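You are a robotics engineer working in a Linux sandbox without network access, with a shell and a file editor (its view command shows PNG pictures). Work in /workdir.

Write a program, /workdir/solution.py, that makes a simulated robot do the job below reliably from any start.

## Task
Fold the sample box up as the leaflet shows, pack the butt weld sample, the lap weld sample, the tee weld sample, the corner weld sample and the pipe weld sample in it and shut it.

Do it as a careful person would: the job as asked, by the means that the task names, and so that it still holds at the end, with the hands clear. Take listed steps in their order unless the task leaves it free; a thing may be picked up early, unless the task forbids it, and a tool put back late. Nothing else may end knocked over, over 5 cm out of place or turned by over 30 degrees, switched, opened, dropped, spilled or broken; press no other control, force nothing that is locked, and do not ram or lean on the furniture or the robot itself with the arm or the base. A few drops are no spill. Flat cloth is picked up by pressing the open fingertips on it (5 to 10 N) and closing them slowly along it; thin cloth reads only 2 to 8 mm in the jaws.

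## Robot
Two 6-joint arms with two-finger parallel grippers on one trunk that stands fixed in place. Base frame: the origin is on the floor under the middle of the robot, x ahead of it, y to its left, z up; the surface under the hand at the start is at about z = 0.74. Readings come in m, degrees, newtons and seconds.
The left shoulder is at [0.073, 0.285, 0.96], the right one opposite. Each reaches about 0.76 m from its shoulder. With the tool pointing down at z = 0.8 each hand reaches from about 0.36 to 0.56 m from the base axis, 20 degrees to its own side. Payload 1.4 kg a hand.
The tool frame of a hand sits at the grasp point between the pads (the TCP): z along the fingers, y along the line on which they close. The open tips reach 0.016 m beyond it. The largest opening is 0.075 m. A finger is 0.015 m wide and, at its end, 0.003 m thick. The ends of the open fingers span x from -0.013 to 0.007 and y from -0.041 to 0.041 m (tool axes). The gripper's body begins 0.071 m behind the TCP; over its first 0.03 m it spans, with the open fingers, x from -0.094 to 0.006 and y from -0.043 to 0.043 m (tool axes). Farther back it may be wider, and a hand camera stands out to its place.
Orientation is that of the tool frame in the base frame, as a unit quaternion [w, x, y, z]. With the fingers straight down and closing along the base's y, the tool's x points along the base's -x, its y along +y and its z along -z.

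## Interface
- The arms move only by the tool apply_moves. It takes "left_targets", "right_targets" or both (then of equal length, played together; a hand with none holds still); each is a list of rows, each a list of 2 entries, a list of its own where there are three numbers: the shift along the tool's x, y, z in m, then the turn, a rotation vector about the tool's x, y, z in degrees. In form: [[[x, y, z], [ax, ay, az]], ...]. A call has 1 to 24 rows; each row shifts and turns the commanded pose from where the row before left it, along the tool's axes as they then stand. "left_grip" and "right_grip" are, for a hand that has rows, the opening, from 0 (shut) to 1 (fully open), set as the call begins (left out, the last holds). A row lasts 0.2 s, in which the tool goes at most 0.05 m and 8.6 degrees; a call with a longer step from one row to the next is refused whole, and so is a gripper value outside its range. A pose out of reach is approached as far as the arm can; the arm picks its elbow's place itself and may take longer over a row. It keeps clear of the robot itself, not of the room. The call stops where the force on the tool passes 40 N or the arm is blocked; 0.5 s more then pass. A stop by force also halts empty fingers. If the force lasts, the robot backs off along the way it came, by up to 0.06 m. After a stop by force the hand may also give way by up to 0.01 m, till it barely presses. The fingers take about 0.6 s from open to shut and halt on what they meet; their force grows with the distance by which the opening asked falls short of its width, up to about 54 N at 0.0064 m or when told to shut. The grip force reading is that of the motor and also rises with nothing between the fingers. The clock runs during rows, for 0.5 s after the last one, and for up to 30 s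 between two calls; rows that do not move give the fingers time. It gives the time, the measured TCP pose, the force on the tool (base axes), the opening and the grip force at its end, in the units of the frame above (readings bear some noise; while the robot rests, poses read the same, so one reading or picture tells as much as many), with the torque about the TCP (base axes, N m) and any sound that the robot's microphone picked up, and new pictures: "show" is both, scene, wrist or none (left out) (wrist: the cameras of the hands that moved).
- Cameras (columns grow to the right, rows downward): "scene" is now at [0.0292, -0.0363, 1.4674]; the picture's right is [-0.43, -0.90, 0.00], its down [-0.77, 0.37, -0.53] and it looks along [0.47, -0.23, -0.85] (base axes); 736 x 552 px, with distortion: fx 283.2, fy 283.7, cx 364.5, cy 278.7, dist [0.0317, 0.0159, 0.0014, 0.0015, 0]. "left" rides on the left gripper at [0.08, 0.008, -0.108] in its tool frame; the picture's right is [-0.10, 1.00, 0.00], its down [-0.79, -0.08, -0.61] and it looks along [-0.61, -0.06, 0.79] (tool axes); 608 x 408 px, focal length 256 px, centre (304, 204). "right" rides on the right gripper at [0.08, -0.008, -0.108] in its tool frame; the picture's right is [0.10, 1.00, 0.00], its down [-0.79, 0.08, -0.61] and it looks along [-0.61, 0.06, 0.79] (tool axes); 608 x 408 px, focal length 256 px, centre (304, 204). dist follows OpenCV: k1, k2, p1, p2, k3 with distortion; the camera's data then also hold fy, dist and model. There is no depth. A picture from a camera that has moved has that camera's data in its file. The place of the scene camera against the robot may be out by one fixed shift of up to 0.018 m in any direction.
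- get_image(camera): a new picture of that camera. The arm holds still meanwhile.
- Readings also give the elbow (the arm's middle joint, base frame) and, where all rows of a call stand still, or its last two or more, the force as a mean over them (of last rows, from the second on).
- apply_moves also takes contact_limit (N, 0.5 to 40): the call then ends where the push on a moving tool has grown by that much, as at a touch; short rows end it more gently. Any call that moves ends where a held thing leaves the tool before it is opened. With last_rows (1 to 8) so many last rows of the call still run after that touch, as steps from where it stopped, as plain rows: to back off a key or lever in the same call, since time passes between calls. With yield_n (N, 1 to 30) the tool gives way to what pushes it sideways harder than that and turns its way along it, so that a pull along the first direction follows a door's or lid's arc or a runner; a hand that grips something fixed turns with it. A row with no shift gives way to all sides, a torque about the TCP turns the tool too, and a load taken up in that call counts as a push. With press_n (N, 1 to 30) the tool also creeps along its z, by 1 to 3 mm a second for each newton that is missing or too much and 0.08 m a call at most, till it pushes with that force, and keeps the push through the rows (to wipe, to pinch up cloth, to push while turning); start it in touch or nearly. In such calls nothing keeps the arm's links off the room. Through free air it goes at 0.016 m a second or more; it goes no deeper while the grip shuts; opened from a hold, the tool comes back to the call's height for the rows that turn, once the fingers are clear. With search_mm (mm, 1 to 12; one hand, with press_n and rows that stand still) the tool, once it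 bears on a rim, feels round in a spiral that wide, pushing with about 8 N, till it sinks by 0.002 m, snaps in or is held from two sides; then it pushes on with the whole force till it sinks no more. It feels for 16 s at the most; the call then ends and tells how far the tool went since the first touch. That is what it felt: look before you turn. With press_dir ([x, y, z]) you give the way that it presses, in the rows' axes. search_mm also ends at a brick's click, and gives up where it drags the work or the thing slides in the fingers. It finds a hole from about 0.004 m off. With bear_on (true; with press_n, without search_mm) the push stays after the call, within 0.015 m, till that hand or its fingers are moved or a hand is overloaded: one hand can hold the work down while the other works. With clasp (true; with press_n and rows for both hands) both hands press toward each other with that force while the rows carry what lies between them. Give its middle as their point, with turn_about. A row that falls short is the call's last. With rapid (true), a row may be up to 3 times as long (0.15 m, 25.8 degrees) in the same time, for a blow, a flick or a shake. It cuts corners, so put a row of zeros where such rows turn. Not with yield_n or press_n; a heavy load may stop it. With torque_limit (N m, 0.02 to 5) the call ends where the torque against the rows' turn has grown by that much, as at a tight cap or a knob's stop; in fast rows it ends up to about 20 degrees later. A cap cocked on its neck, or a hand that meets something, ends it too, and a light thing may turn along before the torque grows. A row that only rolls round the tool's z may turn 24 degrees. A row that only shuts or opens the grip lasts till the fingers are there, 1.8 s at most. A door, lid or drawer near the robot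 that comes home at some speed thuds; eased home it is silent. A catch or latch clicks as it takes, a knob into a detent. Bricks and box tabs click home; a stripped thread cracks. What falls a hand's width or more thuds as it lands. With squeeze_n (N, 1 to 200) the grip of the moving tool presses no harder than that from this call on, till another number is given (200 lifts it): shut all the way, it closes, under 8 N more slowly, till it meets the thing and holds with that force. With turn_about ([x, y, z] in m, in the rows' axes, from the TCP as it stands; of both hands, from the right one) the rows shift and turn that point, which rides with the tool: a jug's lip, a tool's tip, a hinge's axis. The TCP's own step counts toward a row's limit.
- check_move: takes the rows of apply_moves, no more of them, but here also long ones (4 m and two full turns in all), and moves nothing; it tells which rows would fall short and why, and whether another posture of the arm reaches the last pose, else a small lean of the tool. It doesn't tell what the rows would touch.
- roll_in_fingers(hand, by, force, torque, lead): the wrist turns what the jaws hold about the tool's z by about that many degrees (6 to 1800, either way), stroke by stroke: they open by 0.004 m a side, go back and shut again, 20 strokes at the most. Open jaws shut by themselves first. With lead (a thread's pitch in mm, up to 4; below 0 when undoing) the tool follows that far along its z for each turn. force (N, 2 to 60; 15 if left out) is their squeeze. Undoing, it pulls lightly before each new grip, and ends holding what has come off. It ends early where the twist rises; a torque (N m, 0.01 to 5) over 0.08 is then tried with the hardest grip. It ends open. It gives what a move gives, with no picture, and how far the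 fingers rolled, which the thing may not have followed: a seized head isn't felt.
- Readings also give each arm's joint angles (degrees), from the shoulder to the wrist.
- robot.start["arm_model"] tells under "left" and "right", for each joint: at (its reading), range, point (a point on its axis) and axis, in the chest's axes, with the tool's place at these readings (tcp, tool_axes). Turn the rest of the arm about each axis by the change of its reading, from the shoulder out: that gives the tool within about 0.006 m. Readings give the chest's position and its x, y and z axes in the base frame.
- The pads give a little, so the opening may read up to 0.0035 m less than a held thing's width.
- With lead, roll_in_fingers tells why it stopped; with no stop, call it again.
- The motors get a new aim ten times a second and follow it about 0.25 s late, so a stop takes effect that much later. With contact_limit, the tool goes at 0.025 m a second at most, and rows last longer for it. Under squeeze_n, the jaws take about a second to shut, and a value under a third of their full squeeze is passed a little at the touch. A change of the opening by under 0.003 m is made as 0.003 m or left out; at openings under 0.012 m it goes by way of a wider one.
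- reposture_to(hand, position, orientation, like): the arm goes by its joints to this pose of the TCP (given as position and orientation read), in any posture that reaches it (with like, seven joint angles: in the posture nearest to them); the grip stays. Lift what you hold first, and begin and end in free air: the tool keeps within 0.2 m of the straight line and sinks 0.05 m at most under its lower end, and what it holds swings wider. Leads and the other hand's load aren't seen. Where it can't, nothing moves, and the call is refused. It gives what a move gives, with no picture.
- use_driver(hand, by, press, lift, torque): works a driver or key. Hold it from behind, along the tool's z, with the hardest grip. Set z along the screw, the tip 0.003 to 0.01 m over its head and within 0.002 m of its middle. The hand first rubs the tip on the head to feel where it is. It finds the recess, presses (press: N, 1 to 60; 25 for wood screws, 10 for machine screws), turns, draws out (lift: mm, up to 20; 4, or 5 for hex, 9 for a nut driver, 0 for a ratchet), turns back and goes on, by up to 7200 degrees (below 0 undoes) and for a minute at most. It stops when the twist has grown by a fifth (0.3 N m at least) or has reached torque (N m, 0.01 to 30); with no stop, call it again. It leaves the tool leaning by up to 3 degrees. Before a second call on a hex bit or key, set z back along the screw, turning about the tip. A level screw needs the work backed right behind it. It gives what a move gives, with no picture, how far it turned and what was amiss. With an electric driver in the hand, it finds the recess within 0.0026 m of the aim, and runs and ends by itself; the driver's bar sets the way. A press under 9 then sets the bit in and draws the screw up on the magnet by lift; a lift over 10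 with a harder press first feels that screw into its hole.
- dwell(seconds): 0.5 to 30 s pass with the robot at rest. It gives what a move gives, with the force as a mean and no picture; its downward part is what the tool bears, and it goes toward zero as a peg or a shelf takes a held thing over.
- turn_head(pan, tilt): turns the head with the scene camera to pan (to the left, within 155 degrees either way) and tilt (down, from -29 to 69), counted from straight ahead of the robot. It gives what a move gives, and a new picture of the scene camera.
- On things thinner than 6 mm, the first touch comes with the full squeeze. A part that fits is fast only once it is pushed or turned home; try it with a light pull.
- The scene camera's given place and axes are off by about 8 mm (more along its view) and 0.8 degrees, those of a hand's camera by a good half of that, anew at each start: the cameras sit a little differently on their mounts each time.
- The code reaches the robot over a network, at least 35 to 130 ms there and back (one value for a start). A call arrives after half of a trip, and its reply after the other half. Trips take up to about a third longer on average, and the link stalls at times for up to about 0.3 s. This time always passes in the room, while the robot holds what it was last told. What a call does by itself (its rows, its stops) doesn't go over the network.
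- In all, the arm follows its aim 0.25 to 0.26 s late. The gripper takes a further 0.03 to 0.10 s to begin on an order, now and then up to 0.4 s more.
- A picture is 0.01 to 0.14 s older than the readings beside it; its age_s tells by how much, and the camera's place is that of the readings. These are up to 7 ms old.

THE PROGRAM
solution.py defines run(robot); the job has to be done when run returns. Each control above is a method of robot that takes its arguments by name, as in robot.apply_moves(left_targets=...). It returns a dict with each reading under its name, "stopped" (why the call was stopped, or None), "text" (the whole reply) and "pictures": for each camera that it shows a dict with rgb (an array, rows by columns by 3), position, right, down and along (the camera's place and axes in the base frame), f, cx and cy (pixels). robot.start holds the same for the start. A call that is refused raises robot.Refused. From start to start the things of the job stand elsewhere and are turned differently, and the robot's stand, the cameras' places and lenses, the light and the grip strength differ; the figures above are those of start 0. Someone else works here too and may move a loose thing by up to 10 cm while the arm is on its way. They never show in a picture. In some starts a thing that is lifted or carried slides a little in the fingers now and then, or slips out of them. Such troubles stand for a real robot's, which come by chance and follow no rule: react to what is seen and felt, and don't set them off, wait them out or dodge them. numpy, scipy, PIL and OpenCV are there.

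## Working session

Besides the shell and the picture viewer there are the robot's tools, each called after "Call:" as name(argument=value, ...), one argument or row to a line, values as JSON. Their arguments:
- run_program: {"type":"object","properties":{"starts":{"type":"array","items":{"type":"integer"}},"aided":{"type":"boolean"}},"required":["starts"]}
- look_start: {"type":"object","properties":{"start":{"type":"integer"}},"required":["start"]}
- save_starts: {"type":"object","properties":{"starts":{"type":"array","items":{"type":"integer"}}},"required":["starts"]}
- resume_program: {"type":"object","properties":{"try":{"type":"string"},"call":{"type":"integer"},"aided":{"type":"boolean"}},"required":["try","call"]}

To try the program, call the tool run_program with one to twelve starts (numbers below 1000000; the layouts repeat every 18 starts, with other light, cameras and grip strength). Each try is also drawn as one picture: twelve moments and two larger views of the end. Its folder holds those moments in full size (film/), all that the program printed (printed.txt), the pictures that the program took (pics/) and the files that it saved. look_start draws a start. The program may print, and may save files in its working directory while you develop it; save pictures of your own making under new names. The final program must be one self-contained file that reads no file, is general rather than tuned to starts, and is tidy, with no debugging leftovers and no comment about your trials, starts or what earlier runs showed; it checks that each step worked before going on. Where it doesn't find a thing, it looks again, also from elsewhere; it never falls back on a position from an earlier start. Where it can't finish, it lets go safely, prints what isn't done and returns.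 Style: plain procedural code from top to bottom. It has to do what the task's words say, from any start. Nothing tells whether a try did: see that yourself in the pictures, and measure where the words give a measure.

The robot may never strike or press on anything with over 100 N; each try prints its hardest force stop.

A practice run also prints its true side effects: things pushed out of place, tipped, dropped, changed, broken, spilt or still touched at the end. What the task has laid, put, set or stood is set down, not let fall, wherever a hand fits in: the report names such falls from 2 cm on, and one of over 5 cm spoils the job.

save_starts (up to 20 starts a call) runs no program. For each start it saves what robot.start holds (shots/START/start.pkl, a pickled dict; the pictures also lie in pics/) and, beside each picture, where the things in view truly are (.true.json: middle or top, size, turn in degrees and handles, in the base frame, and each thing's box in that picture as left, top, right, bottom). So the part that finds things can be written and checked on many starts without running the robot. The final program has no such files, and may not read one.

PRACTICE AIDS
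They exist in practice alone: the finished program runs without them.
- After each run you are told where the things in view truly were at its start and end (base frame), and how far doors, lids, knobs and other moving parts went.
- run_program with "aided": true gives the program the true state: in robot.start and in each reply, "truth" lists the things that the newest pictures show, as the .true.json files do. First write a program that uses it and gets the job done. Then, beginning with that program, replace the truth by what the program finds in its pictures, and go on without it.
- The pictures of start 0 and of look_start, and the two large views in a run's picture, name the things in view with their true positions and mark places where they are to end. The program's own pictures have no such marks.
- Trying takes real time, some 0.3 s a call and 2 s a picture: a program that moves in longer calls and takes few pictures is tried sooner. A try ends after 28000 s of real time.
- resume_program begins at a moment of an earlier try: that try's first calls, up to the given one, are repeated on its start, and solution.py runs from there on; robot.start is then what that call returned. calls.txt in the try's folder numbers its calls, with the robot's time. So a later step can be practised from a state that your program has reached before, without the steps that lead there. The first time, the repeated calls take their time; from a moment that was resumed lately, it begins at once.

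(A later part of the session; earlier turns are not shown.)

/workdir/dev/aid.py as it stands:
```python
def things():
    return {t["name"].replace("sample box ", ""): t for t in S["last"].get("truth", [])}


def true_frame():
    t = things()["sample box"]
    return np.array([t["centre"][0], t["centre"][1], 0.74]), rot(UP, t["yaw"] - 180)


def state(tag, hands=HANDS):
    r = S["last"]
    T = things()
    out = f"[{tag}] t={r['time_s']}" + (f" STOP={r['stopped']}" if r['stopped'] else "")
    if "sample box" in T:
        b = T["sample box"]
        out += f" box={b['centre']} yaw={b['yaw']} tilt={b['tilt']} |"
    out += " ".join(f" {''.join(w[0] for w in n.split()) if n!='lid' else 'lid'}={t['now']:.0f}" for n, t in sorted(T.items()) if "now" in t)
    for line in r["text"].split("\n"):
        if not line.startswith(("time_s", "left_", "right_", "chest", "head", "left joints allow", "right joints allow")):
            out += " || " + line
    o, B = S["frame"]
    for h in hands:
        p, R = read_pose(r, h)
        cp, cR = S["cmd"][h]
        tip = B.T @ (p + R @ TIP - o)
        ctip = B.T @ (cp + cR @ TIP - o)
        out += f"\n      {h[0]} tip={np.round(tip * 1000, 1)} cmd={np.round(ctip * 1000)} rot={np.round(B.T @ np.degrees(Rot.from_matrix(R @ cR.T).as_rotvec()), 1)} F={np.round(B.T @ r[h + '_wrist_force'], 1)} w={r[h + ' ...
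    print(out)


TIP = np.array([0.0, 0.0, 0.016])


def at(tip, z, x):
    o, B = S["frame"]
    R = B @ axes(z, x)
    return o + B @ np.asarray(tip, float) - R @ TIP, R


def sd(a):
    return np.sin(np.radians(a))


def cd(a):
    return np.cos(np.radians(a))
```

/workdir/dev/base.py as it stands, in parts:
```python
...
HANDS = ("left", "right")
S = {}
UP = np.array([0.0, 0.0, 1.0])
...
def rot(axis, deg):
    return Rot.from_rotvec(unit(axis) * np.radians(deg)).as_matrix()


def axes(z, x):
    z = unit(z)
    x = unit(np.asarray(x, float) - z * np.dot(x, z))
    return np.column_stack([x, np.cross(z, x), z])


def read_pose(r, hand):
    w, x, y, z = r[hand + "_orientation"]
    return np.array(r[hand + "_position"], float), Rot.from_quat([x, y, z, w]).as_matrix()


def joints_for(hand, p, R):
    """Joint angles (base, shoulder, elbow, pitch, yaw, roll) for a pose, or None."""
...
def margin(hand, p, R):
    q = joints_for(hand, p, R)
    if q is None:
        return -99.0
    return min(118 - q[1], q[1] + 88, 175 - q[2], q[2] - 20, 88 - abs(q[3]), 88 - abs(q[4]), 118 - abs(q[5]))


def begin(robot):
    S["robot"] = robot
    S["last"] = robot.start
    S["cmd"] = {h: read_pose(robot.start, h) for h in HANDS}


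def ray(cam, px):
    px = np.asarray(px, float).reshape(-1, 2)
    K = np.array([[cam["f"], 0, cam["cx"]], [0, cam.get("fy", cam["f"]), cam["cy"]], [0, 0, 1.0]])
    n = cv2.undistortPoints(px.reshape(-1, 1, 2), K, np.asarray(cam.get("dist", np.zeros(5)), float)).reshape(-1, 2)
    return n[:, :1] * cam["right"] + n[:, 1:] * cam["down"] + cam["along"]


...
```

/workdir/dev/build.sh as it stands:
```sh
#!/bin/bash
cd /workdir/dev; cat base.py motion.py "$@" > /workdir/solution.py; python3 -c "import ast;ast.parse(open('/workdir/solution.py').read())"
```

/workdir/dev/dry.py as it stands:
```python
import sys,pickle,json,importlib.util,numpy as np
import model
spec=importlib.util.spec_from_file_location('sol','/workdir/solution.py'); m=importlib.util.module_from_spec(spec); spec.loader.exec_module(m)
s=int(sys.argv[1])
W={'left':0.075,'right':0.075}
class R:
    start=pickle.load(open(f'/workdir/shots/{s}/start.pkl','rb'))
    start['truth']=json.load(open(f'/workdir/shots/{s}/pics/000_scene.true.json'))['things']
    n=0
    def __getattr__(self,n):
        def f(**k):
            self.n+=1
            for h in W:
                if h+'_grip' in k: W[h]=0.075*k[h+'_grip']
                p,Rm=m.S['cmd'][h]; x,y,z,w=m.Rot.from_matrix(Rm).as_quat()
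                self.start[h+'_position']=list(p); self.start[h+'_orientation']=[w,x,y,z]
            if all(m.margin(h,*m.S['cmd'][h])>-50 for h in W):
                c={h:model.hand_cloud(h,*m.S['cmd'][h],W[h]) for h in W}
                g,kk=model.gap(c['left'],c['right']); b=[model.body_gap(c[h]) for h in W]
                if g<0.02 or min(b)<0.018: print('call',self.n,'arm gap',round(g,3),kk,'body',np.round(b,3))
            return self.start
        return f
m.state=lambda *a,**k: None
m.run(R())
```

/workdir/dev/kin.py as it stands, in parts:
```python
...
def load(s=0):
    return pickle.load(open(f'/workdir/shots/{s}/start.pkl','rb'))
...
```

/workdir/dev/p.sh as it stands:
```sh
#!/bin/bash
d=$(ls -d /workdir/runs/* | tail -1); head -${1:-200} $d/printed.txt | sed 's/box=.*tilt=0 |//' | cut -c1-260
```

```bash
cd /workdir/dev; cat >> base.py <<'EOF'


def chain(hand, q):
    """Pose of the TCP and the 6 x 6 Jacobian (per radian) at these joint angles."""
    p, R = np.array([0.06, 0.3 if hand == "left" else -0.3, 0.96]), np.eye(3)
    steps = [([0, 0, 0], UP, q[0]), ([0.02, 0, 0], [0, 1, 0], q[1]), ([0, 0, 0.264], [0, 1, 0], q[2] - 90),
             ([0.245, 0, 0.06], [0, 1, 0], q[3]), ([0.074, 0, 0], UP, q[4]), ([0, 0, 0], [1, 0, 0], q[5])]
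    joints = []
    for shift, axis, angle in steps:
        p = p + R @ shift
        joints.append((p, R @ axis))
        R = R @ rot(axis, angle)
    p = p + R @ [0.1663, 0, -0.044]
    J = np.array([np.r_[np.cross(a, p - o), a] for o, a in joints]).T
    return p, R @ np.array([[0, 0, 1.0], [0, 1, 0], [-1, 0, 0]]), J
EOF
cat > t.py <<'EOF'
from base import *
import pickle
for run in ('010_start10','010_start0'):
  n,L=pickle.load(open(f'/workdir/runs/{run}/log.pkl','rb'))
  print(run)
  for h in HANDS:
    D=[];T=[];V=[];prev=None
    for k,(cmd,r,hs) in enumerate(L):
        if r['stopped']: print(k,r['stopped'],[l for l in r['text'].split('\n') if not l.startswith(('left','right','chest','head','time'))]); break
        qc=joints_for(h,*cmd[h]); q=joints_for(h,*read_pose(r,h))
        p,R,J=chain(h,q)
        assert np.allclose(p,read_pose(r,h)[0],atol=1e-6) and np.allclose(R,read_pose(r,h)[1],atol=1e-6)
        D.append(q-qc); T.append(J.T@np.r_[r[h+'_wrist_force'],r[h+'_torque']]); V.append(qc-(prev if prev is not None else qc)); prev=qc
    D=np.array(D);T=np.array(T);V=np.array(V)
    s=np.sign(V[1:n-1:2]); big=abs(V[1:n-1:2])>4
    for nm,d,t in (('first',D[1:n-1:2],T[1:n-1:2]),('second',D[2:n:2],T[2:n:2])):
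        print(h,nm)
        for lab,m in (('+',big&(s>0)),('-',big&(s<0))):
            print('  ',lab,np.array([d[m[:,j],j].mean() for j in range(6)]).round(2),np.array([d[m[:,j],j].std() for j in range(6)]).round(2),'tau',np.array([t[m[:,j],j].mean() for j in range(6)]).round(2))
    if h=='left':
        for k in range(n+1,len(D)): print(k,D[k].round(1),T[k].round(2),L[k][1]['left_wrist_force'],(read_pose(L[k][1],h)[0]*1000).round(1))
EOF
python3 t.py
```

```text
010_start10
68 stopped in row 2 (left hand): the force on the tool passed its limit at 44 N (the readings are from after the stop); the commanded pose is now the measured one ['stops so far: 1, the hardest at 44 N', 'stopped in row 2 (left hand): the force on the tool passed its limit at 44 N (the readings are from after the stop); the commanded pose is now the measured one']
left first
   + [-0.57 -1.26 -0.78 -1.03 -1.3  -1.87] [0.12 0.13 0.67 1.05 0.53 0.63] tau [-0.01  0.21 -0.43  0.14 -0.02 -0.  ]
   - [0.37 0.81 0.92 0.93 1.37 1.69] [0.12 0.75 0.78 1.11 0.75 0.69] tau [ 0.01 -0.05  0.47 -0.23  0.    0.01]
left second
   + [-0.51 -1.16 -0.69 -0.12 -0.7  -0.67] [0.11 0.14 0.62 0.47 0.18 0.21] tau [-0.02  0.13 -0.35  0.16 -0.01 -0.  ]
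   - [0.31 0.73 0.77 0.51 0.73 0.49] [0.11 0.72 0.69 0.62 0.19 0.14] tau [ 0.05 -0.11  0.43 -0.15 -0.01 -0.  ]
52 [-0.7 -1.   0.1  0.8 -0.5 -1.7] [-0.    0.16  0.45  0.31  0.   -0.01] [-1.1, -0.3, 0.1] [329.8 373.5 820.7]
53 [-0.5 -1.4 -0.6  1.5 -0.6 -0.7] [-0.02  0.24  0.14 -0.   -0.02 -0.04] [0.0, -0.2, -0.8] [334.3 376.3 765. ]
54 [-0.5 -2.4 -0.5  2.2 -0.5 -0.7] [-0.03 -2.12 -1.1   0.22  0.06  0.01] [0.2, 0.0, 7.7] [334.4 376.5 754.6]
55 [-0.5 -4.9 -0.7  4.9 -0.5 -0.7] [-0.36 -5.16 -1.89  1.15 -0.1  -0.1 ] [-1.5, -1.8, 20.5] [334.5 376.7 753.5]
56 [-0.4 -6.6 -1.9  8.9 -0.5 -0.6] [-0.63 -8.16 -3.16  1.69 -0.16 -0.1 ] [-1.5, -2.6, 31.6] [334.2 377.  751.5]
57 [ 0.  -6.  -1.3 11.4 -0.4  0.1] [-0.59 -7.56 -2.31  2.32 -0.12 -0.1 ] [-2.3, -2.6, 30.0] [336.7 375.8 752.4]
58 [-1.2 -6.2 -3.8  8.5 -0.6 -1.4] [-1.18 -8.85 -4.58  1.09 -0.37 -0.19] [2.3, -3.8, 33.6] [330.2 376.7 750.8]
59 [-1.6 -6.5 -1.9  9.9 -3.8 -2. ] [-1.62 -8.29 -3.11  1.88 -0.97 -0.26] [-0.6, -5.8, 32.1] [334.5 379.7 752.2]
60 [ 0.7 -5.8 -3.2 10.   2.4  0.8] [ 0.27 -8.24 -3.63  1.44  0.54  0.01] [-0.6, 0.6, 31.2] [333.6 372.  751.5]
61 [-0.8 -4.  -2.1  6.5  0.2 -1. ] [-0.69 -6.18 -3.02  0.82 -0.21 -0.07] [0.8, -2.2, 22.6] [335.  376.9 753.5]
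62 [-0.7 -1.5 -1.9  3.8 -0.1 -0.8] [-0.75 -2.98 -1.81  0.11 -0.35 -0.12] [1.8, -2.3, 10.1] [334.9 376.7 754.7]
63 [-0.7  0.8 -1.4  0.8 -0.2 -0.8] [-0.37 -0.78 -1.   -0.38 -0.24 -0.06] [2.2, -0.8, 1.5] [334.8 376.4 755.8]
64 [-0.3  1.2  0.6 -0.5 -0.2 -0.5] [-0.08  0.37  0.22 -0.11 -0.1  -0.01] [0.0, -0.3, -1.6] [326.  376.5 808.6]
65 [ 0.4  0.9 -0.9  2.4  0.7 -2.5] [-0.27 -0.15 -0.62 -0.34 -0.13  0.04] [1.7, -0.8, -0.3] [366.  334.3 810.3]
66 [ 0.4 -1.4 -0.7  2.3  0.5 -0.6] [-0.13 -0.19 -0.41 -0.19 -0.06  0.01] [0.9, -0.4, 0.1] [374.  333.3 760.5]
67 [-0.2 -3.7 -0.5  3.8  1.8 -0.5] [-0.89 -3.78 -0.08  0.06  0.42 -0.03] [-7.9, -3.9, 18.6] [376.3 333.8 755.5]
68 stopped in row 2 (left hand): the force on the tool passed its limit at 44 N (the readings are from after the stop); the commanded pose is now the measured one ['stops so far: 1, the hardest at 44 N', 'stopped in row 2 (left hand): the force on the tool passed its limit at 44 N (the readings are from after the stop); the commanded pose is now the measured one']
right first
   + [-0.29 -1.33 -0.74 -1.5  -1.36 -1.8 ] [0.12 0.18 0.22 0.78 0.47 0.8 ] tau [-0.02  0.17 -0.58  0.37 -0.01 -0.01]
   - [0.34 1.1  1.   1.09 1.09 1.88] [0.14 0.25 0.53 1.29 0.49 0.62] tau [-0.02 -0.11  0.56 -0.31 -0.02  0.01]
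right second
   + [-0.24 -1.24 -0.66 -0.69 -0.63 -0.56] [0.09 0.19 0.21 0.19 0.1  0.14] tau [-0.1   0.08 -0.49  0.26  0.06 -0.02]
   - [0.28 1.02 0.84 0.53 0.54 0.51] [0.1  0.28 0.45 0.59 0.16 0.17] tau [ 0.1  -0.09  0.43 -0.27  0.    0.02]
010_start0
67 stopped in row 2 (left hand): the force on the tool passed its limit at 40 N (the readings are from after the stop); the commanded pose is now the measured one ['stops so far: 1, the hardest at 40 N', 'stopped in row 2 (left hand): the force on the tool passed its limit at 40 N (the readings are from after the stop); the commanded pose is now the measured one']
left first
   + [-0.47 -1.13 -0.62 -1.12 -1.3  -1.92] [0.14 0.12 0.63 1.01 0.55 0.68] tau [-0.07  0.23 -0.44  0.19  0.02 -0.  ]
   - [0.39 0.79 0.97 0.94 1.37 1.71] [0.09 0.72 0.67 1.19 0.68 0.81] tau [ 0.14 -0.17  0.48 -0.18 -0.07 -0.02]
left second
   + [-0.42 -1.01 -0.53 -0.4  -0.73 -0.63] [0.1  0.1  0.58 0.53 0.17 0.14] tau [-0.02  0.09 -0.29  0.22  0.01 -0.02]
   - [0.38 0.71 0.84 0.5  0.74 0.61] [0.11 0.69 0.6  0.64 0.09 0.1 ] tau [ 0.11 -0.09  0.44 -0.09 -0.01  0.  ]
52 [-0.9 -1.1 -0.1  1.5 -0.6 -3.5] [-0.19  0.3   0.6   0.34 -0.17 -0.1 ] [-1.1, -1.2, -0.3] [328.6 370.8 822.2]
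53 [-0.6 -1.1 -0.5  1.4 -0.3 -0.6] [-0.1   0.01  0.12  0.11 -0.08 -0.04] [-0.2, -0.5, 0.3] [332.5 376.2 762.8]
54 [-0.6 -2.5 -0.5  2.5 -0.2 -0.6] [-0.57 -2.39 -1.25  0.33 -0.26 -0.07] [0.9, -1.8, 9.0] [333.5 376.8 755.5]
55 [-0.5 -4.9 -1.   5.6 -0.3 -0.5] [-0.51 -5.78 -2.18  1.45 -0.13 -0.12] [-1.0, -2.2, 23.5] [333.6 376.9 754.5]
56 [-0.6 -6.4 -2.   9.6 -0.2 -0.6] [-0.73 -8.41 -3.25  2.08 -0.13 -0.17] [-0.7, -3.0, 33.7] [332.1 376.7 751.7]
57 [-0.1 -6.4 -1.2 11.9 -0.2  0.1] [-0.35 -8.02 -2.38  2.5   0.06 -0.01] [-3.1, -1.8, 31.9] [335.7 375.9 754.6]
58 [-1.5 -6.4 -3.4  8.5 -0.1 -1.5] [-1.27 -8.56 -3.92  1.5  -0.44 -0.23] [0.9, -4.6, 34.0] [328. 376. 751.]
59 [-2.  -6.7 -1.6 10.  -3.2 -2.6] [-1.65 -8.64 -3.68  1.88 -0.83 -0.32] [1.2, -5.6, 33.5] [332.8 378.9 752.9]
60 [ 0.7 -6.3 -2.9 10.2  2.9  0.5] [-0.09 -8.46 -3.67  1.66  0.43 -0.07] [-0.4, -0.8, 32.7] [332.1 372.8 753.4]
61 [-1.1 -4.3 -2.   6.7  0.8 -1.7] [-0.83 -6.39 -2.8   1.29 -0.23 -0.21] [0.4, -3.2, 24.8] [333.9 376.6 754.7]
62 [-0.9 -1.8 -1.6  3.7  0.4 -1.2] [-0.46 -3.41 -2.05  0.27 -0.17 -0.13] [1.9, -1.4, 12.1] [333.9 376.7 755.3]
63 [-0.8  0.5 -0.8  0.3  0.1 -0.9] [-0.58 -1.31 -1.43 -0.42 -0.31 -0.09] [2.9, -1.4, 3.2] [333.8 376.7 755.8]
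64 [-0.5  1.1  0.8 -0.9  0.  -0.5] [ 0.11  0.2   0.12 -0.04  0.03 -0.01] [-0.1, 0.3, -0.8] [326.  375.9 808.1]
65 [ 0.5  0.6 -0.5  1.7  0.8 -1.6] [ 0.01 -0.16 -0.52 -0.28  0.05  0.07] [1.4, 0.2, -0.1] [366.7 335.3 811.1]
66 [ 0.5 -1.1 -0.3  2.   0.4 -0.2] [ 0.36 -0.12  0.13  0.08  0.26  0.02] [-0.6, 1.1, 0.9] [371.  333.8 757.9]
67 stopped in row 2 (left hand): the force on the tool passed its limit at 40 N (the readings are from after the stop); the commanded pose is now the measured one ['stops so far: 1, the hardest at 40 N', 'stopped in row 2 (left hand): the force on the tool passed its limit at 40 N (the readings are from after the stop); the commanded pose is now the measured one']
right first
   + [-0.41 -1.19 -0.77 -1.62 -1.55 -1.7 ] [0.05 0.2  0.19 0.81 0.67 0.73] tau [ 0.07  0.23 -0.47  0.23 -0.07 -0.01]
   - [0.46 1.12 1.04 0.99 1.08 1.81] [0.12 0.13 0.54 1.1  0.51 0.66] tau [-0.03 -0.08  0.5  -0.29  0.01  0.02]
right second
   + [-0.34 -1.05 -0.68 -0.76 -0.64 -0.59] [0.08 0.2  0.19 0.23 0.1  0.16] tau [ 0.03  0.13 -0.61  0.25 -0.02 -0.02]
   - [0.38 1.02 0.87 0.55 0.47 0.61] [0.1  0.21 0.48 0.45 0.11 0.18] tau [ 0.06 -0.19  0.45 -0.29  0.04  0.02]
```

```bash
cd /workdir/dev; cat > motion.py <<'EOF'


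STIFFNESS = np.array([1.4, 1.4, 1.4, 0.19, 0.19, 0.19])
STICTION = np.array([0.38, 1.08, 0.8, 0.6, 0.6, 0.58])
TIP = np.array([0.0, 0.0, 0.016])
NO_FORCE = np.zeros(3)


def begin(robot):
    S["robot"] = robot
    S["last"] = robot.start
    for key in ("cmd", "aim", "lead", "balance", "bias"):
        S[key] = {}
    for hand in HANDS:
        resync(hand)


def resync(hand):
    p, R = read_pose(S["last"], hand)
    S["cmd"][hand] = (p, R)
    S["aim"][hand] = (p, R, NO_FORCE)
    S["balance"][hand] = joints_for(hand, p, R)
    S["lead"][hand] = np.zeros(6)
    S["bias"][hand] = np.zeros(6)


def full(pose):
    return np.asarray(pose[0], float), pose[1], np.asarray(pose[2], float) if len(pose) > 2 else NO_FORCE


def between(a, b, n):
    a, b = full(a), full(b)
    turn = Rot.from_matrix(a[1].T @ b[1]).as_rotvec()
    return [(a[0] + (b[0] - a[0]) * s, a[1] @ Rot.from_rotvec(turn * s).as_matrix(), a[2] + (b[2] - a[2]) * s)
            for s in np.arange(1, n + 1) / n]


def rows_needed(a, b, step, turn):
    angle = np.degrees(Rot.from_matrix(a[1].T @ b[1]).magnitude())
    return max(1, int(np.ceil(max(np.linalg.norm(b[0] - a[0]) / step, angle / turn))))


def command_for(hand, p, R, force):
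    """The pose to command so that the soft, sticky joints bring the tool to p, R, pushing with force at its tip."""
    q = joints_for(hand, p, R)
    J = chain(hand, q)[2]
    balance = q + J.T @ np.r_[force, np.cross(R @ TIP, force)] / STIFFNESS
    S["lead"][hand] = np.clip(S["lead"][hand] + (balance - S["balance"][hand]) / 0.12, -1, 1)
    S["balance"][hand] = balance
    return chain(hand, balance + STICTION * S["lead"][hand] + S["bias"][hand])[:2]


def play(tracks, grips=None, rest=2, **extra):
    """Play lists of aims, one per row, for one or both hands."""
    poses = {h: [] for h in tracks}
    now = dict(S["cmd"])
    for k in range(max(len(t) for t in tracks.values())):
        to = {h: command_for(h, *t[min(k, len(t) - 1)]) for h, t in tracks.items()}
        n = max(rows_needed(now[h], to[h], 0.048, 8.4) for h in tracks)
        for h in tracks:
            poses[h] += between(now[h], to[h], n)
        now.update(to)
    for h in tracks:
        poses[h] += poses[h][-1:] * rest
        S["aim"][h] = tracks[h][-1]
    n = max(len(t) for t in poses.values())
    for first in range(0, n, 24):
        args = dict(extra)
        if first + 24 < n:
            args.pop("show", None)
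        for hand, track in poses.items():
            rows = []
            for p, R, _ in track[first:first + 24]:
                p0, R0 = S["cmd"][hand]
                if margin(hand, p, R) < 0:
                    print("!! out of reach", hand, p, joints_for(hand, p, R))
                rows.append([(R0.T @ (p - p0)).tolist(), np.degrees(Rot.from_matrix(R0.T @ R).as_rotvec()).tolist()])
                S["cmd"][hand] = (p, R)
            args[hand + "_targets"] = rows
            if grips and hand in grips and first == 0:
                args[hand + "_grip"] = float(grips[hand])
        S["last"] = r = S["robot"].apply_moves(**args)
        S.setdefault("log", []).append((dict(S["cmd"]), dict(S["aim"]), {k: v for k, v in r.items() if k != "pictures"}))
        if r["stopped"] or "out of reach" in r["text"]:
            print("!!", r["stopped"], [l for l in r["text"].split("\n") if "out of reach" in l])
            for hand in tracks:
                resync(hand)
            break
    return r


def go(left=None, right=None, grips=None, step=0.035, turn=7.0, **extra):
    goals = {h: [g] if isinstance(g, tuple) else g for h, g in (("left", left), ("right", right)) if g is not None}
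    tracks = {h: [] for h in goals}
    now = {h: S["aim"][h] for h in goals}
    for k in range(max(len(g) for g in goals.values())):
        to = {h: full(g[min(k, len(g) - 1)]) for h, g in goals.items()}
        n = max(max(rows_needed(now[h], to[h], step, turn), int(np.linalg.norm(to[h][2] - now[h][2]) / 3)) for h in goals)
        for h in goals:
            tracks[h] += between(now[h], to[h], n)
        now = to
    return play(tracks, grips, **extra)


DOWN = axes([0, 0, -1], [-1, 0, 0])
EOF
python3 - <<'EOF'
s=open('base.py').read()
i=s.index('def begin(robot)'); j=s.index('def ray(')
open('base.py','w').write(s[:i]+s[j:])
s=open('aid.py').read()
s=s.replace('cp, cR = S["cmd"][h]','cp, cR, _ = S["aim"][h]').replace("TIP = np.array([0.0, 0.0, 0.016])\n","")
s=s.replace('''def at(tip, z, x):
    o, B = S["frame"]
    R = B @ axes(z, x)
    return o + B @ np.asarray(tip, float) - R @ TIP, R''','''def at(tip, z, x, force=(0, 0, 0)):
    o, B = S["frame"]
    R = B @ axes(z, x)
    return o + B @ np.asarray(tip, float) - R @ TIP, R, B @ np.asarray(force, float)''')
s=s.replace("cmd={np","aim={np")
s=s.replace('''for n, t in sorted(T.items()) if "now" in t)''','''for n, t in sorted(T.items()) if "now" in t and abs(t['now']) > 0.7 and 'case' not in n)''')
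s=s.replace('''f" box={b['centre']} yaw={b['yaw']} tilt={b['tilt']} |"''','''f" box={np.round(1000 * S['frame'][1].T @ (b['centre'] - S['frame'][0]))} yaw={b['yaw']:.0f} tilt={b['tilt']} |"''')
open('aid.py','w').write(s)
EOF
sed -i "s/| sed 's\/box=.\*tilt=0 |\/\/'//" p.sh
cat > e3.py <<'EOF'


def run(robot):
    begin(robot)
    S['frame']=true_frame()
    D=[0,0,-1]
    Z=[-sd(20),0,-cd(20)]
    ZR=[0.1,sd(30),-cd(30)]
    X=[0,-1,0]
    XL=[0,1,0]
    go(left=at([0.13,0.06,0.12],D,XL), right=at([0.0,-0.2,0.12],D,X),grips={'left':0,'right':0}); state('a')
    go(right=at([0.0,-0.06,0.03],ZR,X),left=at([0.151,0.05,0.04],Z,XL),show='both'); state('b')
    go(right=[at([0.0,-0.06,0.004],ZR,X),at([0.0,-0.06,0.003],ZR,X,[0,0,-18])],step=0.01); state('r',['right'])
    go(left=at([0.151,0.05,-0.001],Z,XL,[0,0,-1]),step=0.005); state('l',['left'])
    go(left=at([0.145,0.05,-0.001],Z,XL,[-4,0,0]),step=0.005); state('l',['left'])
    for a,f in ((5,4),(10,4),(20,3),(35,2),(50,1),(70,1),(90,1)):
        r=0.054 if a<30 else 0.042
        go(left=at([0.0914+r*cd(a)+0.004*sd(a),0.05,r*sd(a)],Z,XL,[-f,0,1]),step=0.005); state('l',['left'])
    go(left=at([0.15,0.05,0.04],Z,XL),step=0.01,show='both'); state('l',['left'])
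EOF
./build.sh aid.py e3.py; python3 dry.py 1
```

```text
(no output)
```

Call:
run_program(
  starts=[1],
  aided=true,
)

```text
start 1: the program ran to its end; ended at 26 s after 13 calls; force stops 0; side effects: lab box is still touched; picture: runs/011_start1/film.png
truly, at the start (base frame, m): sample box middle [0.29, 0.193, 0.741], turned 170.0 degrees; butt weld sample middle [0.601, -0.318, 0.754], turned -21.0 degrees; sample box inside top [0.29, 0.191, 0.743], turned 170.0 degrees; lap weld sample middle [0.341, -0.248, 0.748], turned 13.0 degrees; tee weld sample middle [0.567, -0.23, 0.762], turned 55.0 degrees; corner weld sample middle [0.27, -0.306, 0.752], turned 3.0 degrees; pipe weld sample middle [0.478, -0.154, 0.752], turned 86.0 degrees; sample box lid middle [0.256, 0.0, 0.741], turned to -0.0 degrees (shut 90.0, open 0.0); sample box back wall middle [0.273, 0.094, 0.741], turned to -0.0 degrees (shut 90.0, open 0.0); sample box left lid wing middle [0.361, -0.022, 0.741], turned to 0.0 degrees (shut 90.0, open 0.0); sample box left back ear middle [0.389, 0.074, 0.741], turned to 0.0 degrees (shut 90.0, open 0.0); sample box lid flap middle [0.24, -0.09, 0.741], turned to 0.0 degrees (shut 90.0, open 0.0); sample box left side middle [0.407, 0.172, 0.741], turned to -0.0 degrees (shut 90.0, open 0.0); sample box right side middle [0.174, 0.214, 0.741], turned to -0.0 degrees (shut 90.0, open 0.0); locking pin middle [0.488, 0.225, 0.769], turned 0.0 degrees; sample box front wall middle [0.308, 0.292, 0.741], turned to -0.0 degrees (shut 90.0, open 0.0)
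truly, at the end (base frame, m): sample box middle [0.29, 0.193, 0.741], turned 170.0 degrees; butt weld sample middle [0.601, -0.318, 0.754], turned -21.0 degrees; sample box inside top [0.29, 0.192, 0.743], turned 170.0 degrees; tee weld sample middle [0.567, -0.23, 0.762], turned 55.0 degrees; sample box back wall middle [0.273, 0.094, 0.741], turned to 0.1 degrees (shut 90.0, open 0.0); locking pin middle [0.488, 0.225, 0.769], turned 0.0 degrees; sample box left front ear middle [0.424, 0.271, 0.742], turned to -0.0 degrees (shut 90.0, open 0.0); sample box left side middle [0.407, 0.173, 0.742], turned to 1.2 degrees (shut 90.0, open 0.0); sample box right back ear middle [0.156, 0.115, 0.742], turned to 0.1 degrees (shut 90.0, open 0.0); near case catch middle [0.55, 0.147, 0.77], turned to 50.0 degrees (shut 0.0, open 50.0); sample box lid middle [0.256, 0.0, 0.742], turned to -0.1 degrees (shut 90.0, open 0.0); sample box left back ear middle [0.389, 0.074, 0.742], turned to 0.1 degrees (shut 90.0, open 0.0); sample box right side middle [0.174, 0.214, 0.742], turned to 0.1 degrees (shut 90.0, open 0.0); sample box right lid wing middle [0.15, 0.016, 0.742], turned to -0.0 degrees (shut 90.0, open 0.0); sample box front wall middle [0.308, 0.292, 0.742], turned to -0.0 degrees (shut 90.0, open 0.0); sample box left lid wing middle [0.361, -0.022, 0.742], turned to -0.0 degrees (shut 90.0, open 0.0)
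truly, parts that move: sample box lid turns from 90 (shut) to 0 (open) degrees: -0 at the start, -0.1 to -0 on the way, -0.1 at the end; sample box back wall turns from 90 (shut) to 0 (open) degrees: -0 at the start, -0 to 0.1 on the way, 0.1 at the end; sample box left lid wing turns from 90 (shut) to 0 (open) degrees: 0 at the start, 0 to 0 on the way, -0 at the end; sample box left back ear turns from 90 (shut) to 0 (open) degrees: 0 at the start, 0 to 0.2 on the way, 0.1 at the end; sample box lid flap turns from 90 (shut) to 0 (open) degrees: 0 at the start, 0 to 0 on the way, 0 at the end; sample box left side turns from 90 (shut) to 0 (open) degrees: -0 at the start, -0 to 1.2 on the way, 1.2 at the end; sample box right side turns from 90 (shut) to 0 (open) degrees: -0 at the start, -0 to 0.1 on the way, 0.1 at the end; sample box front wall turns from 90 (shut) to 0 (open) degrees: -0 at the start, -0 to -0 on the way, -0 at the end
[a] t=4.0 box=[0. 0. 1.] yaw=170 tilt=0 |
      l tip=[129.2  60.5 119.2] aim=[130.  60. 120.] rot=[0.1 0.2 0.2] F=[ 0.3 -0.6  0.3] w=0.0 m=30
      r tip=[  -0.8 -202.9  118.1] aim=[  -0. -200.  120.] rot=[-0.3 -0.   0. ] F=[-0.5 -2.4 -0.6] w=0.0 m=28
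[b] t=6.0 box=[0. 0. 1.] yaw=170 tilt=0 |
      l tip=[151.9  50.   39.7] aim=[151.  50.  40.] rot=[-0.1 -0.2 -0.2] F=[-3.4  0.  -0.4] w=0.0 m=9
      r tip=[  1.  -61.5  28.1] aim=[ -0. -60.  30.] rot=[-0.1  0.1  0. ] F=[0.  0.4 0.7] w=0.0 m=75
[r] t=8.9 box=[0. 0. 1.] yaw=170 tilt=0 |
      r tip=[ -1.3 -67.9   1.9] aim=[ -0. -60.   3.] rot=[-1.7  0.3  0. ] F=[ 0.4 -2.8 23.8] w=0.0 m=74
[l] t=11.7 box=[0. 0. 1.] yaw=170 tilt=0 |
      l tip=[149.4  50.6  -3.7] aim=[151.  50.  -1.] rot=[-0.2  0.3 -0.3] F=[ 1.3 -1.3  3. ] w=0.0 m=15
[l] t=13.2 box=[0. 0. 1.] yaw=170 tilt=0 |
      l tip=[143.6  49.2  -2.4] aim=[145.  50.  -1.] rot=[-0.2  0.  -0.1] F=[ 7.4 -0.2  0.1] w=0.0 m=17
[l] t=14.6 box=[0. 0. 1.] yaw=170 tilt=0 | ls=1
      l tip=[120.1  52.8  11.7] aim=[146.  50.   5.] rot=[1.1 5.8 1. ] F=[-0.5 -0.7 -0.1] w=0.0 m=16
[l] t=15.8 box=[0. 0. 1.] yaw=170 tilt=0 | ls=1
      l tip=[117.5  52.7  13.8] aim=[145.  50.   9.] rot=[1.3 6.4 1. ] F=[-0.1  0.1 -0.2] w=0.0 m=15
[l] t=17.2 box=[0. 0. 1.] yaw=170 tilt=0 | ls=1
      l tip=[118.3  52.9  20.4] aim=[144.  50.  18.] rot=[1.  5.8 0.5] F=[ 2.4 -0.2 -0.7] w=0.0 m=14
[l] t=19.1 box=[0. 0. 1.] yaw=170 tilt=0 | ls=1
      l tip=[108.5  53.4  25.8] aim=[128.  50.  24.] rot=[0.8 4.1 0.4] F=[ 3.8  0.2 -1.2] w=0.0 m=17
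[l] t=20.7 box=[0. 0. 1.] yaw=170 tilt=0 | ls=1
      l tip=[109.4  52.3  32.8] aim=[121.  50.  32.] rot=[ 0.6  2.6 -0. ] F=[ 1.2  0.2 -0.5] w=0.0 m=17
[l] t=22.3 box=[0. 0. 1.] yaw=170 tilt=0 | ls=1
      l tip=[98.1 52.7 39.3] aim=[110.  50.  39.] rot=[0.6 2.7 0.1] F=[ 2.3  0.8 -0.9] w=0.0 m=18
[l] t=23.9 box=[0. 0. 1.] yaw=170 tilt=0 | ls=1
      l tip=[83.8 51.7 42.7] aim=[95. 50. 42.] rot=[0.8 2.7 0.3] F=[ 2.4  0.6 -0.3] w=0.0 m=20
[l] t=26.2 box=[0. 0. 1.] yaw=170 tilt=0 | ls=1
      l tip=[150.3  49.6  40.1] aim=[150.  50.  40.] rot=[ 0.  -0.2 -0.4] F=[-2.6  0.4  0.1] w=0.0 m=9
```

```bash
cd /workdir/dev; cat > e3.py <<'EOF'


def run(robot):
    begin(robot)
    S['frame']=true_frame()
    D=[0,0,-1]
    ZL=[0,-sd(25),-cd(25)]; XL=[0,1,0]
    go(left=at([0.0,-0.1,0.12],D,[-1,1,0]), right=at([0.0,-0.4,0.12],D,[-1,0,0]),grips={'left':0,'right':0})
    go(left=at([0.0,-0.17,0.03],ZL,XL),show='both')
    go(left=[at([0.0,-0.17,0.004],ZL,XL),at([0.0,-0.17,0.003],ZL,XL,[0,0,-15])],step=0.01); state('hold',['left'])
    def trial(name,Z,X,grip,off,f=4):
        def P(v,z,F=(0,0,0)):
            p,R,F=at([0.0,v,z],Z,X,F)
            return p-R@np.array(off),R,F
        go(right=P(-0.318,0.04),grips={'right':grip},show='scene')
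        go(right=[P(-0.318,0.005),P(-0.318,-0.001,[0,0,-1])],step=0.008)
        go(right=P(-0.31,-0.001,[0,f,-1]),step=0.002); a=read_pose(S['last'],'right'); F0=S['last']['right_wrist_force']
        out=[]
        for z in (0.002,0.006,0.01):
            go(right=P(-0.309,z,[0,f,0.5]),step=0.001); p,R=read_pose(S['last'],'right')
            out.append((things().get('lid flap',{}).get('now'),np.round(1000*S['frame'][1].T@(p+R@(TIP+off)-S['frame'][0]))[1:].tolist()))
        print(name,np.round(1000*S['frame'][1].T@(a[0]+a[1]@(TIP+off)-S['frame'][0]),1),F0,out)
        go(right=[P(-0.33,0.01),P(-0.33,0.04)],step=0.01)
        if things().get('lid flap',{}).get('now',0)>0.6:
            print('   rest',things()['lid flap']['now'],end=' ')
            go(right=[P(-0.302,0.04),P(-0.302,0.003),P(-0.302,0.003,[0,0,-4])],step=0.01)
            go(right=P(-0.31,0.04),step=0.01); print('flattened',things()['lid flap']['now'])
    for b in (-10,0,8,15,25,40):
        trial(f'closed {b}',[0,sd(b),-cd(b)],[-1,0,0],0,[0,0,0])
    for b in (8,20,35,50):
        trial(f'open {b}',[0,sd(b),-cd(b)],[-1,0,0],0.5,[0,-0.01875,0])
    state('end')
EOF
./build.sh aid.py e3.py; python3 dry.py 7 | head -20
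```

```text
closed -10 [   6.9 -282.4   -7.8] [-0.1, -1.2, 0.5] [(0.0, [-282.0, 12.0]), (0.0, [-282.0, 16.0]), (0.0, [-282.0, 20.0])]
closed 0 [   5.9 -284.1   -5. ] [-0.1, -1.2, 0.5] [(0.0, [-282.0, 15.0]), (0.0, [-282.0, 19.0]), (0.0, [-282.0, 23.0])]
closed 8 [   4.7 -286.    -3.2] [-0.1, -1.2, 0.5] [(0.0, [-283.0, 16.0]), (0.0, [-283.0, 20.0]), (0.0, [-283.0, 25.0])]
closed 15 [   3.5 -287.8   -2.1] [-0.1, -1.2, 0.5] [(0.0, [-285.0, 18.0]), (0.0, [-285.0, 22.0]), (0.0, [-285.0, 26.0])]
closed 25 [  -3.4 -291.1   -0.4] [-0.1, -1.2, 0.5] [(0.0, [-287.0, 19.0]), (0.0, [-287.0, 23.0]), (0.0, [-287.0, 27.0])]
closed 40 [  -3.9 -294.4    6.5] [-0.1, -1.2, 0.5] [(0.0, [-291.0, 17.0]), (0.0, [-291.0, 21.0]), (0.0, [-291.0, 25.0])]
open 8 [   5.1 -285.2   -4.4] [-0.1, -1.2, 0.5] [(0.0, [-282.0, 15.0]), (0.0, [-282.0, 19.0]), (0.0, [-282.0, 23.0])]
open 20 [   3.1 -288.4   -2.3] [-0.1, -1.2, 0.5] [(0.0, [-285.0, 18.0]), (0.0, [-285.0, 22.0]), (0.0, [-285.0, 26.0])]
open 35 [  -6.  -293.1    1.7] [-0.1, -1.2, 0.5] [(0.0, [-289.0, 18.0]), (0.0, [-289.0, 23.0]), (0.0, [-289.0, 27.0])]
open 50 [  -3.4 -296.2    7. ] [-0.1, -1.2, 0.5] [(0.0, [-293.0, 16.0]), (0.0, [-293.0, 20.0]), (0.0, [-293.0, 24.0])]
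```

Call:
run_program(
  starts=[7],
  aided=true,
)

```text
start 7: the program ran to its end; ended at 171 s after 83 calls; force stops 0; side effects: lab box lid is still touched; picture: runs/012_start7/film.png
truly, at the start (base frame, m): sample box middle [0.303, 0.183, 0.741], turned -168.0 degrees; butt weld sample middle [0.345, -0.37, 0.748], turned -83.0 degrees; sample box inside top [0.303, 0.182, 0.743], turned -168.0 degrees; lap weld sample middle [0.507, -0.355, 0.758], turned 0.0 degrees; tee weld sample middle [0.548, -0.153, 0.752], turned -82.0 degrees; corner weld sample middle [0.468, -0.18, 0.752], turned -24.0 degrees; pipe weld sample middle [0.685, -0.207, 0.752], turned -168.0 degrees; sample box right back ear middle [0.208, 0.061, 0.741], turned to 0.0 degrees (shut 90.0, open 0.0); sample box back wall middle [0.324, 0.085, 0.741], turned to -0.0 degrees (shut 90.0, open 0.0); sample box right lid wing middle [0.239, -0.034, 0.741], turned to 0.0 degrees (shut 90.0, open 0.0); sample box lid middle [0.343, -0.009, 0.741], turned to 0.0 degrees (shut 90.0, open 0.0); sample box right side middle [0.187, 0.159, 0.741], turned to 0.0 degrees (shut 90.0, open 0.0); sample box lid flap middle [0.362, -0.098, 0.741], turned to 0.0 degrees (shut 90.0, open 0.0); sample box left back ear middle [0.439, 0.11, 0.741], turned to 0.0 degrees (shut 90.0, open 0.0); sample box left lid wing middle [0.449, 0.01, 0.741], turned to 0.0 degrees (shut 90.0, open 0.0); sample box left side middle [0.418, 0.208, 0.741], turned to -0.0 degrees (shut 90.0, open 0.0)
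truly, at the end (base frame, m): sample box middle [0.303, 0.183, 0.742], turned -168.0 degrees; butt weld sample middle [0.345, -0.37, 0.748], turned -83.0 degrees; sample box inside top [0.303, 0.182, 0.743], turned -168.0 degrees; lap weld sample middle [0.507, -0.355, 0.758], turned 0.0 degrees; tee weld sample middle [0.548, -0.153, 0.752], turned -82.0 degrees; corner weld sample middle [0.468, -0.18, 0.752], turned -24.0 degrees; pipe weld sample middle [0.685, -0.207, 0.752], turned -168.0 degrees; sample box lid middle [0.344, -0.009, 0.741], turned to 0.1 degrees (shut 90.0, open 0.0); sample box back wall middle [0.324, 0.085, 0.741], turned to -0.1 degrees (shut 90.0, open 0.0); sample box lid flap middle [0.362, -0.098, 0.741], turned to 0.0 degrees (shut 90.0, open 0.0); sample box left lid wing middle [0.449, 0.01, 0.742], turned to 0.3 degrees (shut 90.0, open 0.0); sample box right lid wing middle [0.239, -0.034, 0.742], turned to 0.3 degrees (shut 90.0, open 0.0); sample box left back ear middle [0.439, 0.11, 0.742], turned to -0.0 degrees (shut 90.0, open 0.0); sample box right back ear middle [0.208, 0.061, 0.742], turned to -0.0 degrees (shut 90.0, open 0.0); sample box left side middle [0.419, 0.208, 0.741], turned to 0.0 degrees (shut 90.0, open 0.0); sample box right side middle [0.187, 0.159, 0.742], turned to -0.0 degrees (shut 90.0, open 0.0)
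truly, parts that move: sample box right back ear turns from 90 (shut) to 0 (open) degrees: 0 at the start, 0 to 0 on the way, -0 at the end; sample box back wall turns from 90 (shut) to 0 (open) degrees: -0 at the start, -0.1 to -0 on the way, -0.1 at the end; sample box right lid wing turns from 90 (shut) to 0 (open) degrees: 0 at the start, 0 to 0.3 on the way, 0.3 at the end; sample box lid turns from 90 (shut) to 0 (open) degrees: 0 at the start, 0 to 0.1 on the way, 0.1 at the end; sample box right side turns from 90 (shut) to 0 (open) degrees: 0 at the start, 0 to 0 on the way, -0 at the end; sample box lid flap turns from 90 (shut) to 0 (open) degrees: 0 at the start, -0.1 to 5.8 on the way, 0 at the end; sample box left back ear turns from 90 (shut) to 0 (open) degrees: 0 at the start, 0 to 0 on the way, -0 at the end; sample box left lid wing turns from 90 (shut) to 0 (open) degrees: 0 at the start, 0 to 0.3 on the way, 0.3 at the end
[hold] t=7.5 box=[0. 0. 1.] yaw=-168 tilt=0 |
      l tip=[  -6.1 -163.7    4.8] aim=[   0. -170.    3.] rot=[ 1.5  0.7 -0.4] F=[-1.6  1.3 22.7] w=0.0 m=58
closed -10 [  -0.6 -305.1   -0.8] [-0.1, -5.2, 1.4] [(1.1, [-305.0, 1.0]), (2.3, [-305.0, 2.0]), (5.3, [-305.0, 5.0])]
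   rest 1.1 flattened -0.0
closed 0 [  -0.1 -304.9   -0.8] [-1.2, -5.3, 1.8] [(0.9, [-305.0, 1.0]), (2.7, [-305.0, 3.0]), (0.8, [-290.0, 12.0])]
   rest 0.8 flattened -0.0
closed 8 [  -0.7 -304.9   -0.1] [-0.2, -5.1, 1.8] [(1.8, [-305.0, 2.0]), (3.4, [-305.0, 4.0]), (0.9, [-290.0, 12.0])]
   rest 0.9 flattened -0.0
closed 15 [  -0.2 -305.     0.5] [-1.0, -4.2, 1.6] [(0.3, [-305.0, 2.0]), (2.8, [-305.0, 4.0]), (0.9, [-291.0, 13.0])]
   rest 0.9 flattened -0.0
closed 25 [   0.6 -306.     1.7] [0.5, -4.0, 0.3] [(0.0, [-306.0, 3.0]), (-0.0, [-292.0, 11.0]), (0.0, [-292.0, 15.0])]
closed 40 [  -1.9 -306.5    1.9] [1.3, -5.3, 2.3] [(0.0, [-307.0, 3.0]), (-0.0, [-295.0, 10.0]), (-0.0, [-295.0, 14.0])]
open 8 [  -1.2 -302.1    0.1] [-2.0, -3.6, 0.7] [(3.1, [-302.0, 4.0]), (4.2, [-302.0, 5.0]), (5.8, [-302.0, 6.0])]
open 20 [   0.4 -303.3    1.1] [-1.4, -4.6, 2.4] [(1.1, [-303.0, 3.0]), (3.1, [-303.0, 5.0]), (0.9, [-291.0, 13.0])]
   rest 0.9 flattened -0.0
open 35 [  -0.4 -304.4    2.7] [0.8, -2.6, 0.4] [(-0.0, [-302.0, 6.0]), (-0.0, [-294.0, 10.0]), (0.0, [-293.0, 15.0])]
open 50 [   0.9 -305.5    3.6] [2.3, -3.4, 1.5] [(0.0, [-305.0, 4.0]), (-0.0, [-304.0, 7.0]), (-0.0, [-296.0, 13.0])]
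[end] t=171.0 box=[0. 0. 2.] yaw=-168 tilt=0 |
      l tip=[  -4.3 -163.     4.5] aim=[   0. -170.    3.] rot=[ 2.1 -0.2 -0.3] F=[-1.   1.1 23. ] w=0.0 m=58
      r tip=[  -0.7 -316.3   52.6] aim=[  -0. -318.   54.] rot=[0.4 0.5 0.2] F=[ 0.5 -0.6 -1.1] w=0.0379 m=38
```

```bash
cd /workdir/dev; cat > e3.py <<'EOF'


def run(robot):
    begin(robot)
    S['frame']=true_frame()
    D=[0,0,-1]
    ZL=[0,-sd(35),-cd(35)]; XL=[0,1,0]
    go(left=at([0.0,-0.1,0.12],D,[-1,1,0]), right=at([0.0,-0.4,0.12],D,[-1,0,0]),grips={'left':0,'right':0})
    go(left=at([0.0,-0.175,0.03],ZL,XL),show='both')
    go(left=[at([0.0,-0.175,0.004],ZL,XL),at([0.0,-0.175,0.003],ZL,XL,[0,0,-15])],step=0.01); state('hold',['left'])
    off=np.array([0,-0.0375,0])
    def P(v,z,F=(0,0,0),b=5):
        p,R,F=at([0.0,v,z],[0,sd(b),-cd(b)],[-1,0,0],F)
        return p-R@off,R,F
    def rep(tag):
        p,R=read_pose(S['last'],'right'); T=things()
        print(tag,'flap',T.get('lid flap',{}).get('now'),'lid',T.get('lid',{}).get('now'),np.round(1000*S['frame'][1].T@(p+R@(TIP+off)-S['frame'][0]),1)[1:],np.round(S['frame'][1].T@S['last']['right_wrist_force'],1)[1:])
    go(right=P(-0.313,0.04),grips={'right':1},show='scene')
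    go(right=[P(-0.313,0.005),P(-0.313,-0.001,[0,0,-1])],step=0.008); rep('down')
    go(right=P(-0.303,-0.001,[0,7,-1]),step=0.002); rep('push')
    for a in (3,6,10,15,20,30,40,50):
        N=7 if a<18 else 7*(50-a)/30; t=2
        go(right=P(-0.265-0.038*cd(a),0.038*sd(a)-0.001,[0,N*cd(a)+t*sd(a),-N*sd(a)+t*cd(a)]),step=0.002,rest=4); rep(a)
    go(right=P(-0.31,0.025),step=0.005,show='both'); rep('released')
EOF
./build.sh aid.py e3.py; python3 dry.py 7 | grep -v flap | head -20
```

```text
call 7 arm gap 0.019 (np.int64(71), np.int64(9)) body [0.091 0.115]
call 8 arm gap 0.019 (np.int64(397), np.int64(107)) body [0.091 0.115]
call 9 arm gap 0.018 (np.int64(397), np.int64(107)) body [0.091 0.115]
call 10 arm gap 0.017 (np.int64(397), np.int64(107)) body [0.091 0.115]
call 11 arm gap 0.017 (np.int64(397), np.int64(107)) body [0.091 0.115]
```

Call:
run_program(
  starts=[7],
  aided=true,
)

```text
start 7: the program ran to its end; ended at 32 s after 15 calls; force stops 0; side effects: lab box lid is still touched; picture: runs/013_start7/film.png
truly, at the start (base frame, m): sample box middle [0.303, 0.183, 0.741], turned -168.0 degrees; butt weld sample middle [0.345, -0.37, 0.748], turned -83.0 degrees; sample box inside top [0.303, 0.182, 0.743], turned -168.0 degrees; lap weld sample middle [0.507, -0.355, 0.758], turned 0.0 degrees; tee weld sample middle [0.548, -0.153, 0.752], turned -82.0 degrees; corner weld sample middle [0.468, -0.18, 0.752], turned -24.0 degrees; pipe weld sample middle [0.685, -0.207, 0.752], turned -168.0 degrees; sample box right back ear middle [0.208, 0.061, 0.741], turned to 0.0 degrees (shut 90.0, open 0.0); sample box back wall middle [0.324, 0.085, 0.741], turned to -0.0 degrees (shut 90.0, open 0.0); sample box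 right lid wing middle [0.239, -0.034, 0.741], turned to 0.0 degrees (shut 90.0, open 0.0); sample box lid middle [0.343, -0.009, 0.741], turned to 0.0 degrees (shut 90.0, open 0.0); sample box right side middle [0.187, 0.159, 0.741], turned to 0.0 degrees (shut 90.0, open 0.0); sample box lid flap middle [0.362, -0.098, 0.741], turned to 0.0 degrees (shut 90.0, open 0.0); sample box left back ear middle [0.439, 0.11, 0.741], turned to 0.0 degrees (shut 90.0, open 0.0); sample box left lid wing middle [0.449, 0.01, 0.741], turned to 0.0 degrees (shut 90.0, open 0.0); sample box left side middle [0.418, 0.208, 0.741], turned to -0.0 degrees (shut 90.0, open 0.0)
truly, at the end (base frame, m): sample box middle [0.303, 0.183, 0.741], turned -168.0 degrees; butt weld sample middle [0.345, -0.37, 0.748], turned -83.0 degrees; sample box inside top [0.303, 0.181, 0.743], turned -168.0 degrees; lap weld sample middle [0.507, -0.355, 0.758], turned 0.0 degrees; tee weld sample middle [0.548, -0.153, 0.752], turned -82.0 degrees; corner weld sample middle [0.468, -0.18, 0.752], turned -24.0 degrees; pipe weld sample middle [0.685, -0.207, 0.752], turned -168.0 degrees; sample box lid flap middle [0.362, -0.098, 0.741], turned to 0.0 degrees (shut 90.0, open 0.0); sample box lid middle [0.344, -0.009, 0.741], turned to 0.1 degrees (shut 90.0, open 0.0); sample box back wall middle [0.324, 0.084, 0.741], turned to -0.1 degrees (shut 90.0, open 0.0); sample box left lid wing middle [0.449, 0.01, 0.742], turned to 0.2 degrees (shut 90.0, open 0.0); sample box right lid wing middle [0.239, -0.034, 0.742], turned to 0.2 degrees (shut 90.0, open 0.0); sample box left back ear middle [0.439, 0.11, 0.741], turned to 0.0 degrees (shut 90.0, open 0.0); sample box right back ear middle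 [0.208, 0.061, 0.741], turned to 0.0 degrees (shut 90.0, open 0.0); sample box left side middle [0.419, 0.207, 0.741], turned to 0.0 degrees (shut 90.0, open 0.0); sample box right side middle [0.187, 0.159, 0.741], turned to -0.0 degrees (shut 90.0, open 0.0)
truly, parts that move: sample box right back ear turns from 90 (shut) to 0 (open) degrees: 0 at the start, 0 to 0 on the way, 0 at the end; sample box back wall turns from 90 (shut) to 0 (open) degrees: -0 at the start, -0.1 to -0 on the way, -0.1 at the end; sample box right lid wing turns from 90 (shut) to 0 (open) degrees: 0 at the start, 0 to 0.2 on the way, 0.2 at the end; sample box lid turns from 90 (shut) to 0 (open) degrees: 0 at the start, 0 to 0.1 on the way, 0.1 at the end; sample box right side turns from 90 (shut) to 0 (open) degrees: 0 at the start, 0 to 0 on the way, -0 at the end; sample box lid flap turns from 90 (shut) to 0 (open) degrees: 0 at the start, 0 to 6.8 on the way, 0 at the end; sample box left back ear turns from 90 (shut) to 0 (open) degrees: 0 at the start, 0 to 0 on the way, 0 at the end; sample box left lid wing turns from 90 (shut) to 0 (open) degrees: 0 at the start, 0 to 0.2 on the way, 0.2 at the end
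[hold] t=7.9 box=[0. 0. 1.] yaw=-168 tilt=0 |
      l tip=[  -5.5 -167.3    5.1] aim=[  -0. -175.    3.] rot=[ 1.6  0.9 -0.2] F=[-3.1  3.6 26.7] w=0.0 m=50
down flap 0.0 lid 0.1 [-313.    -0.9] [1.  5.7]
push flap 0.0 lid 0.1 [-301.    -0.5] [-8.1  2.2]
3 flap 0.2 lid 0.1 [-300.8    1. ] [-8.  -1.7]
6 flap 0.6 lid 0.1 [-300.8    1.3] [-7.7 -1.7]
10 flap 2.3 lid 0.1 [-300.5    2.6] [-7.6 -1.6]
15 flap 3.6 lid 0.1 [-300.6    3.8] [-8.  -1.4]
20 flap 6.8 lid 0.1 [-300.6    6.1] [-6.7 -3.1]
30 flap 0.0 lid 0.1 [-286.9   15.1] [-2.4 -5. ]
40 flap 0.0 lid 0.1 [-288.2   17. ] [-1.7 -2.5]
50 flap 0.0 lid 0.1 [-292.2   21.8] [-0.  -5.2]
released flap 0.0 lid 0.1 [-313.8   21.6] [ 0.4 -0.9]
```

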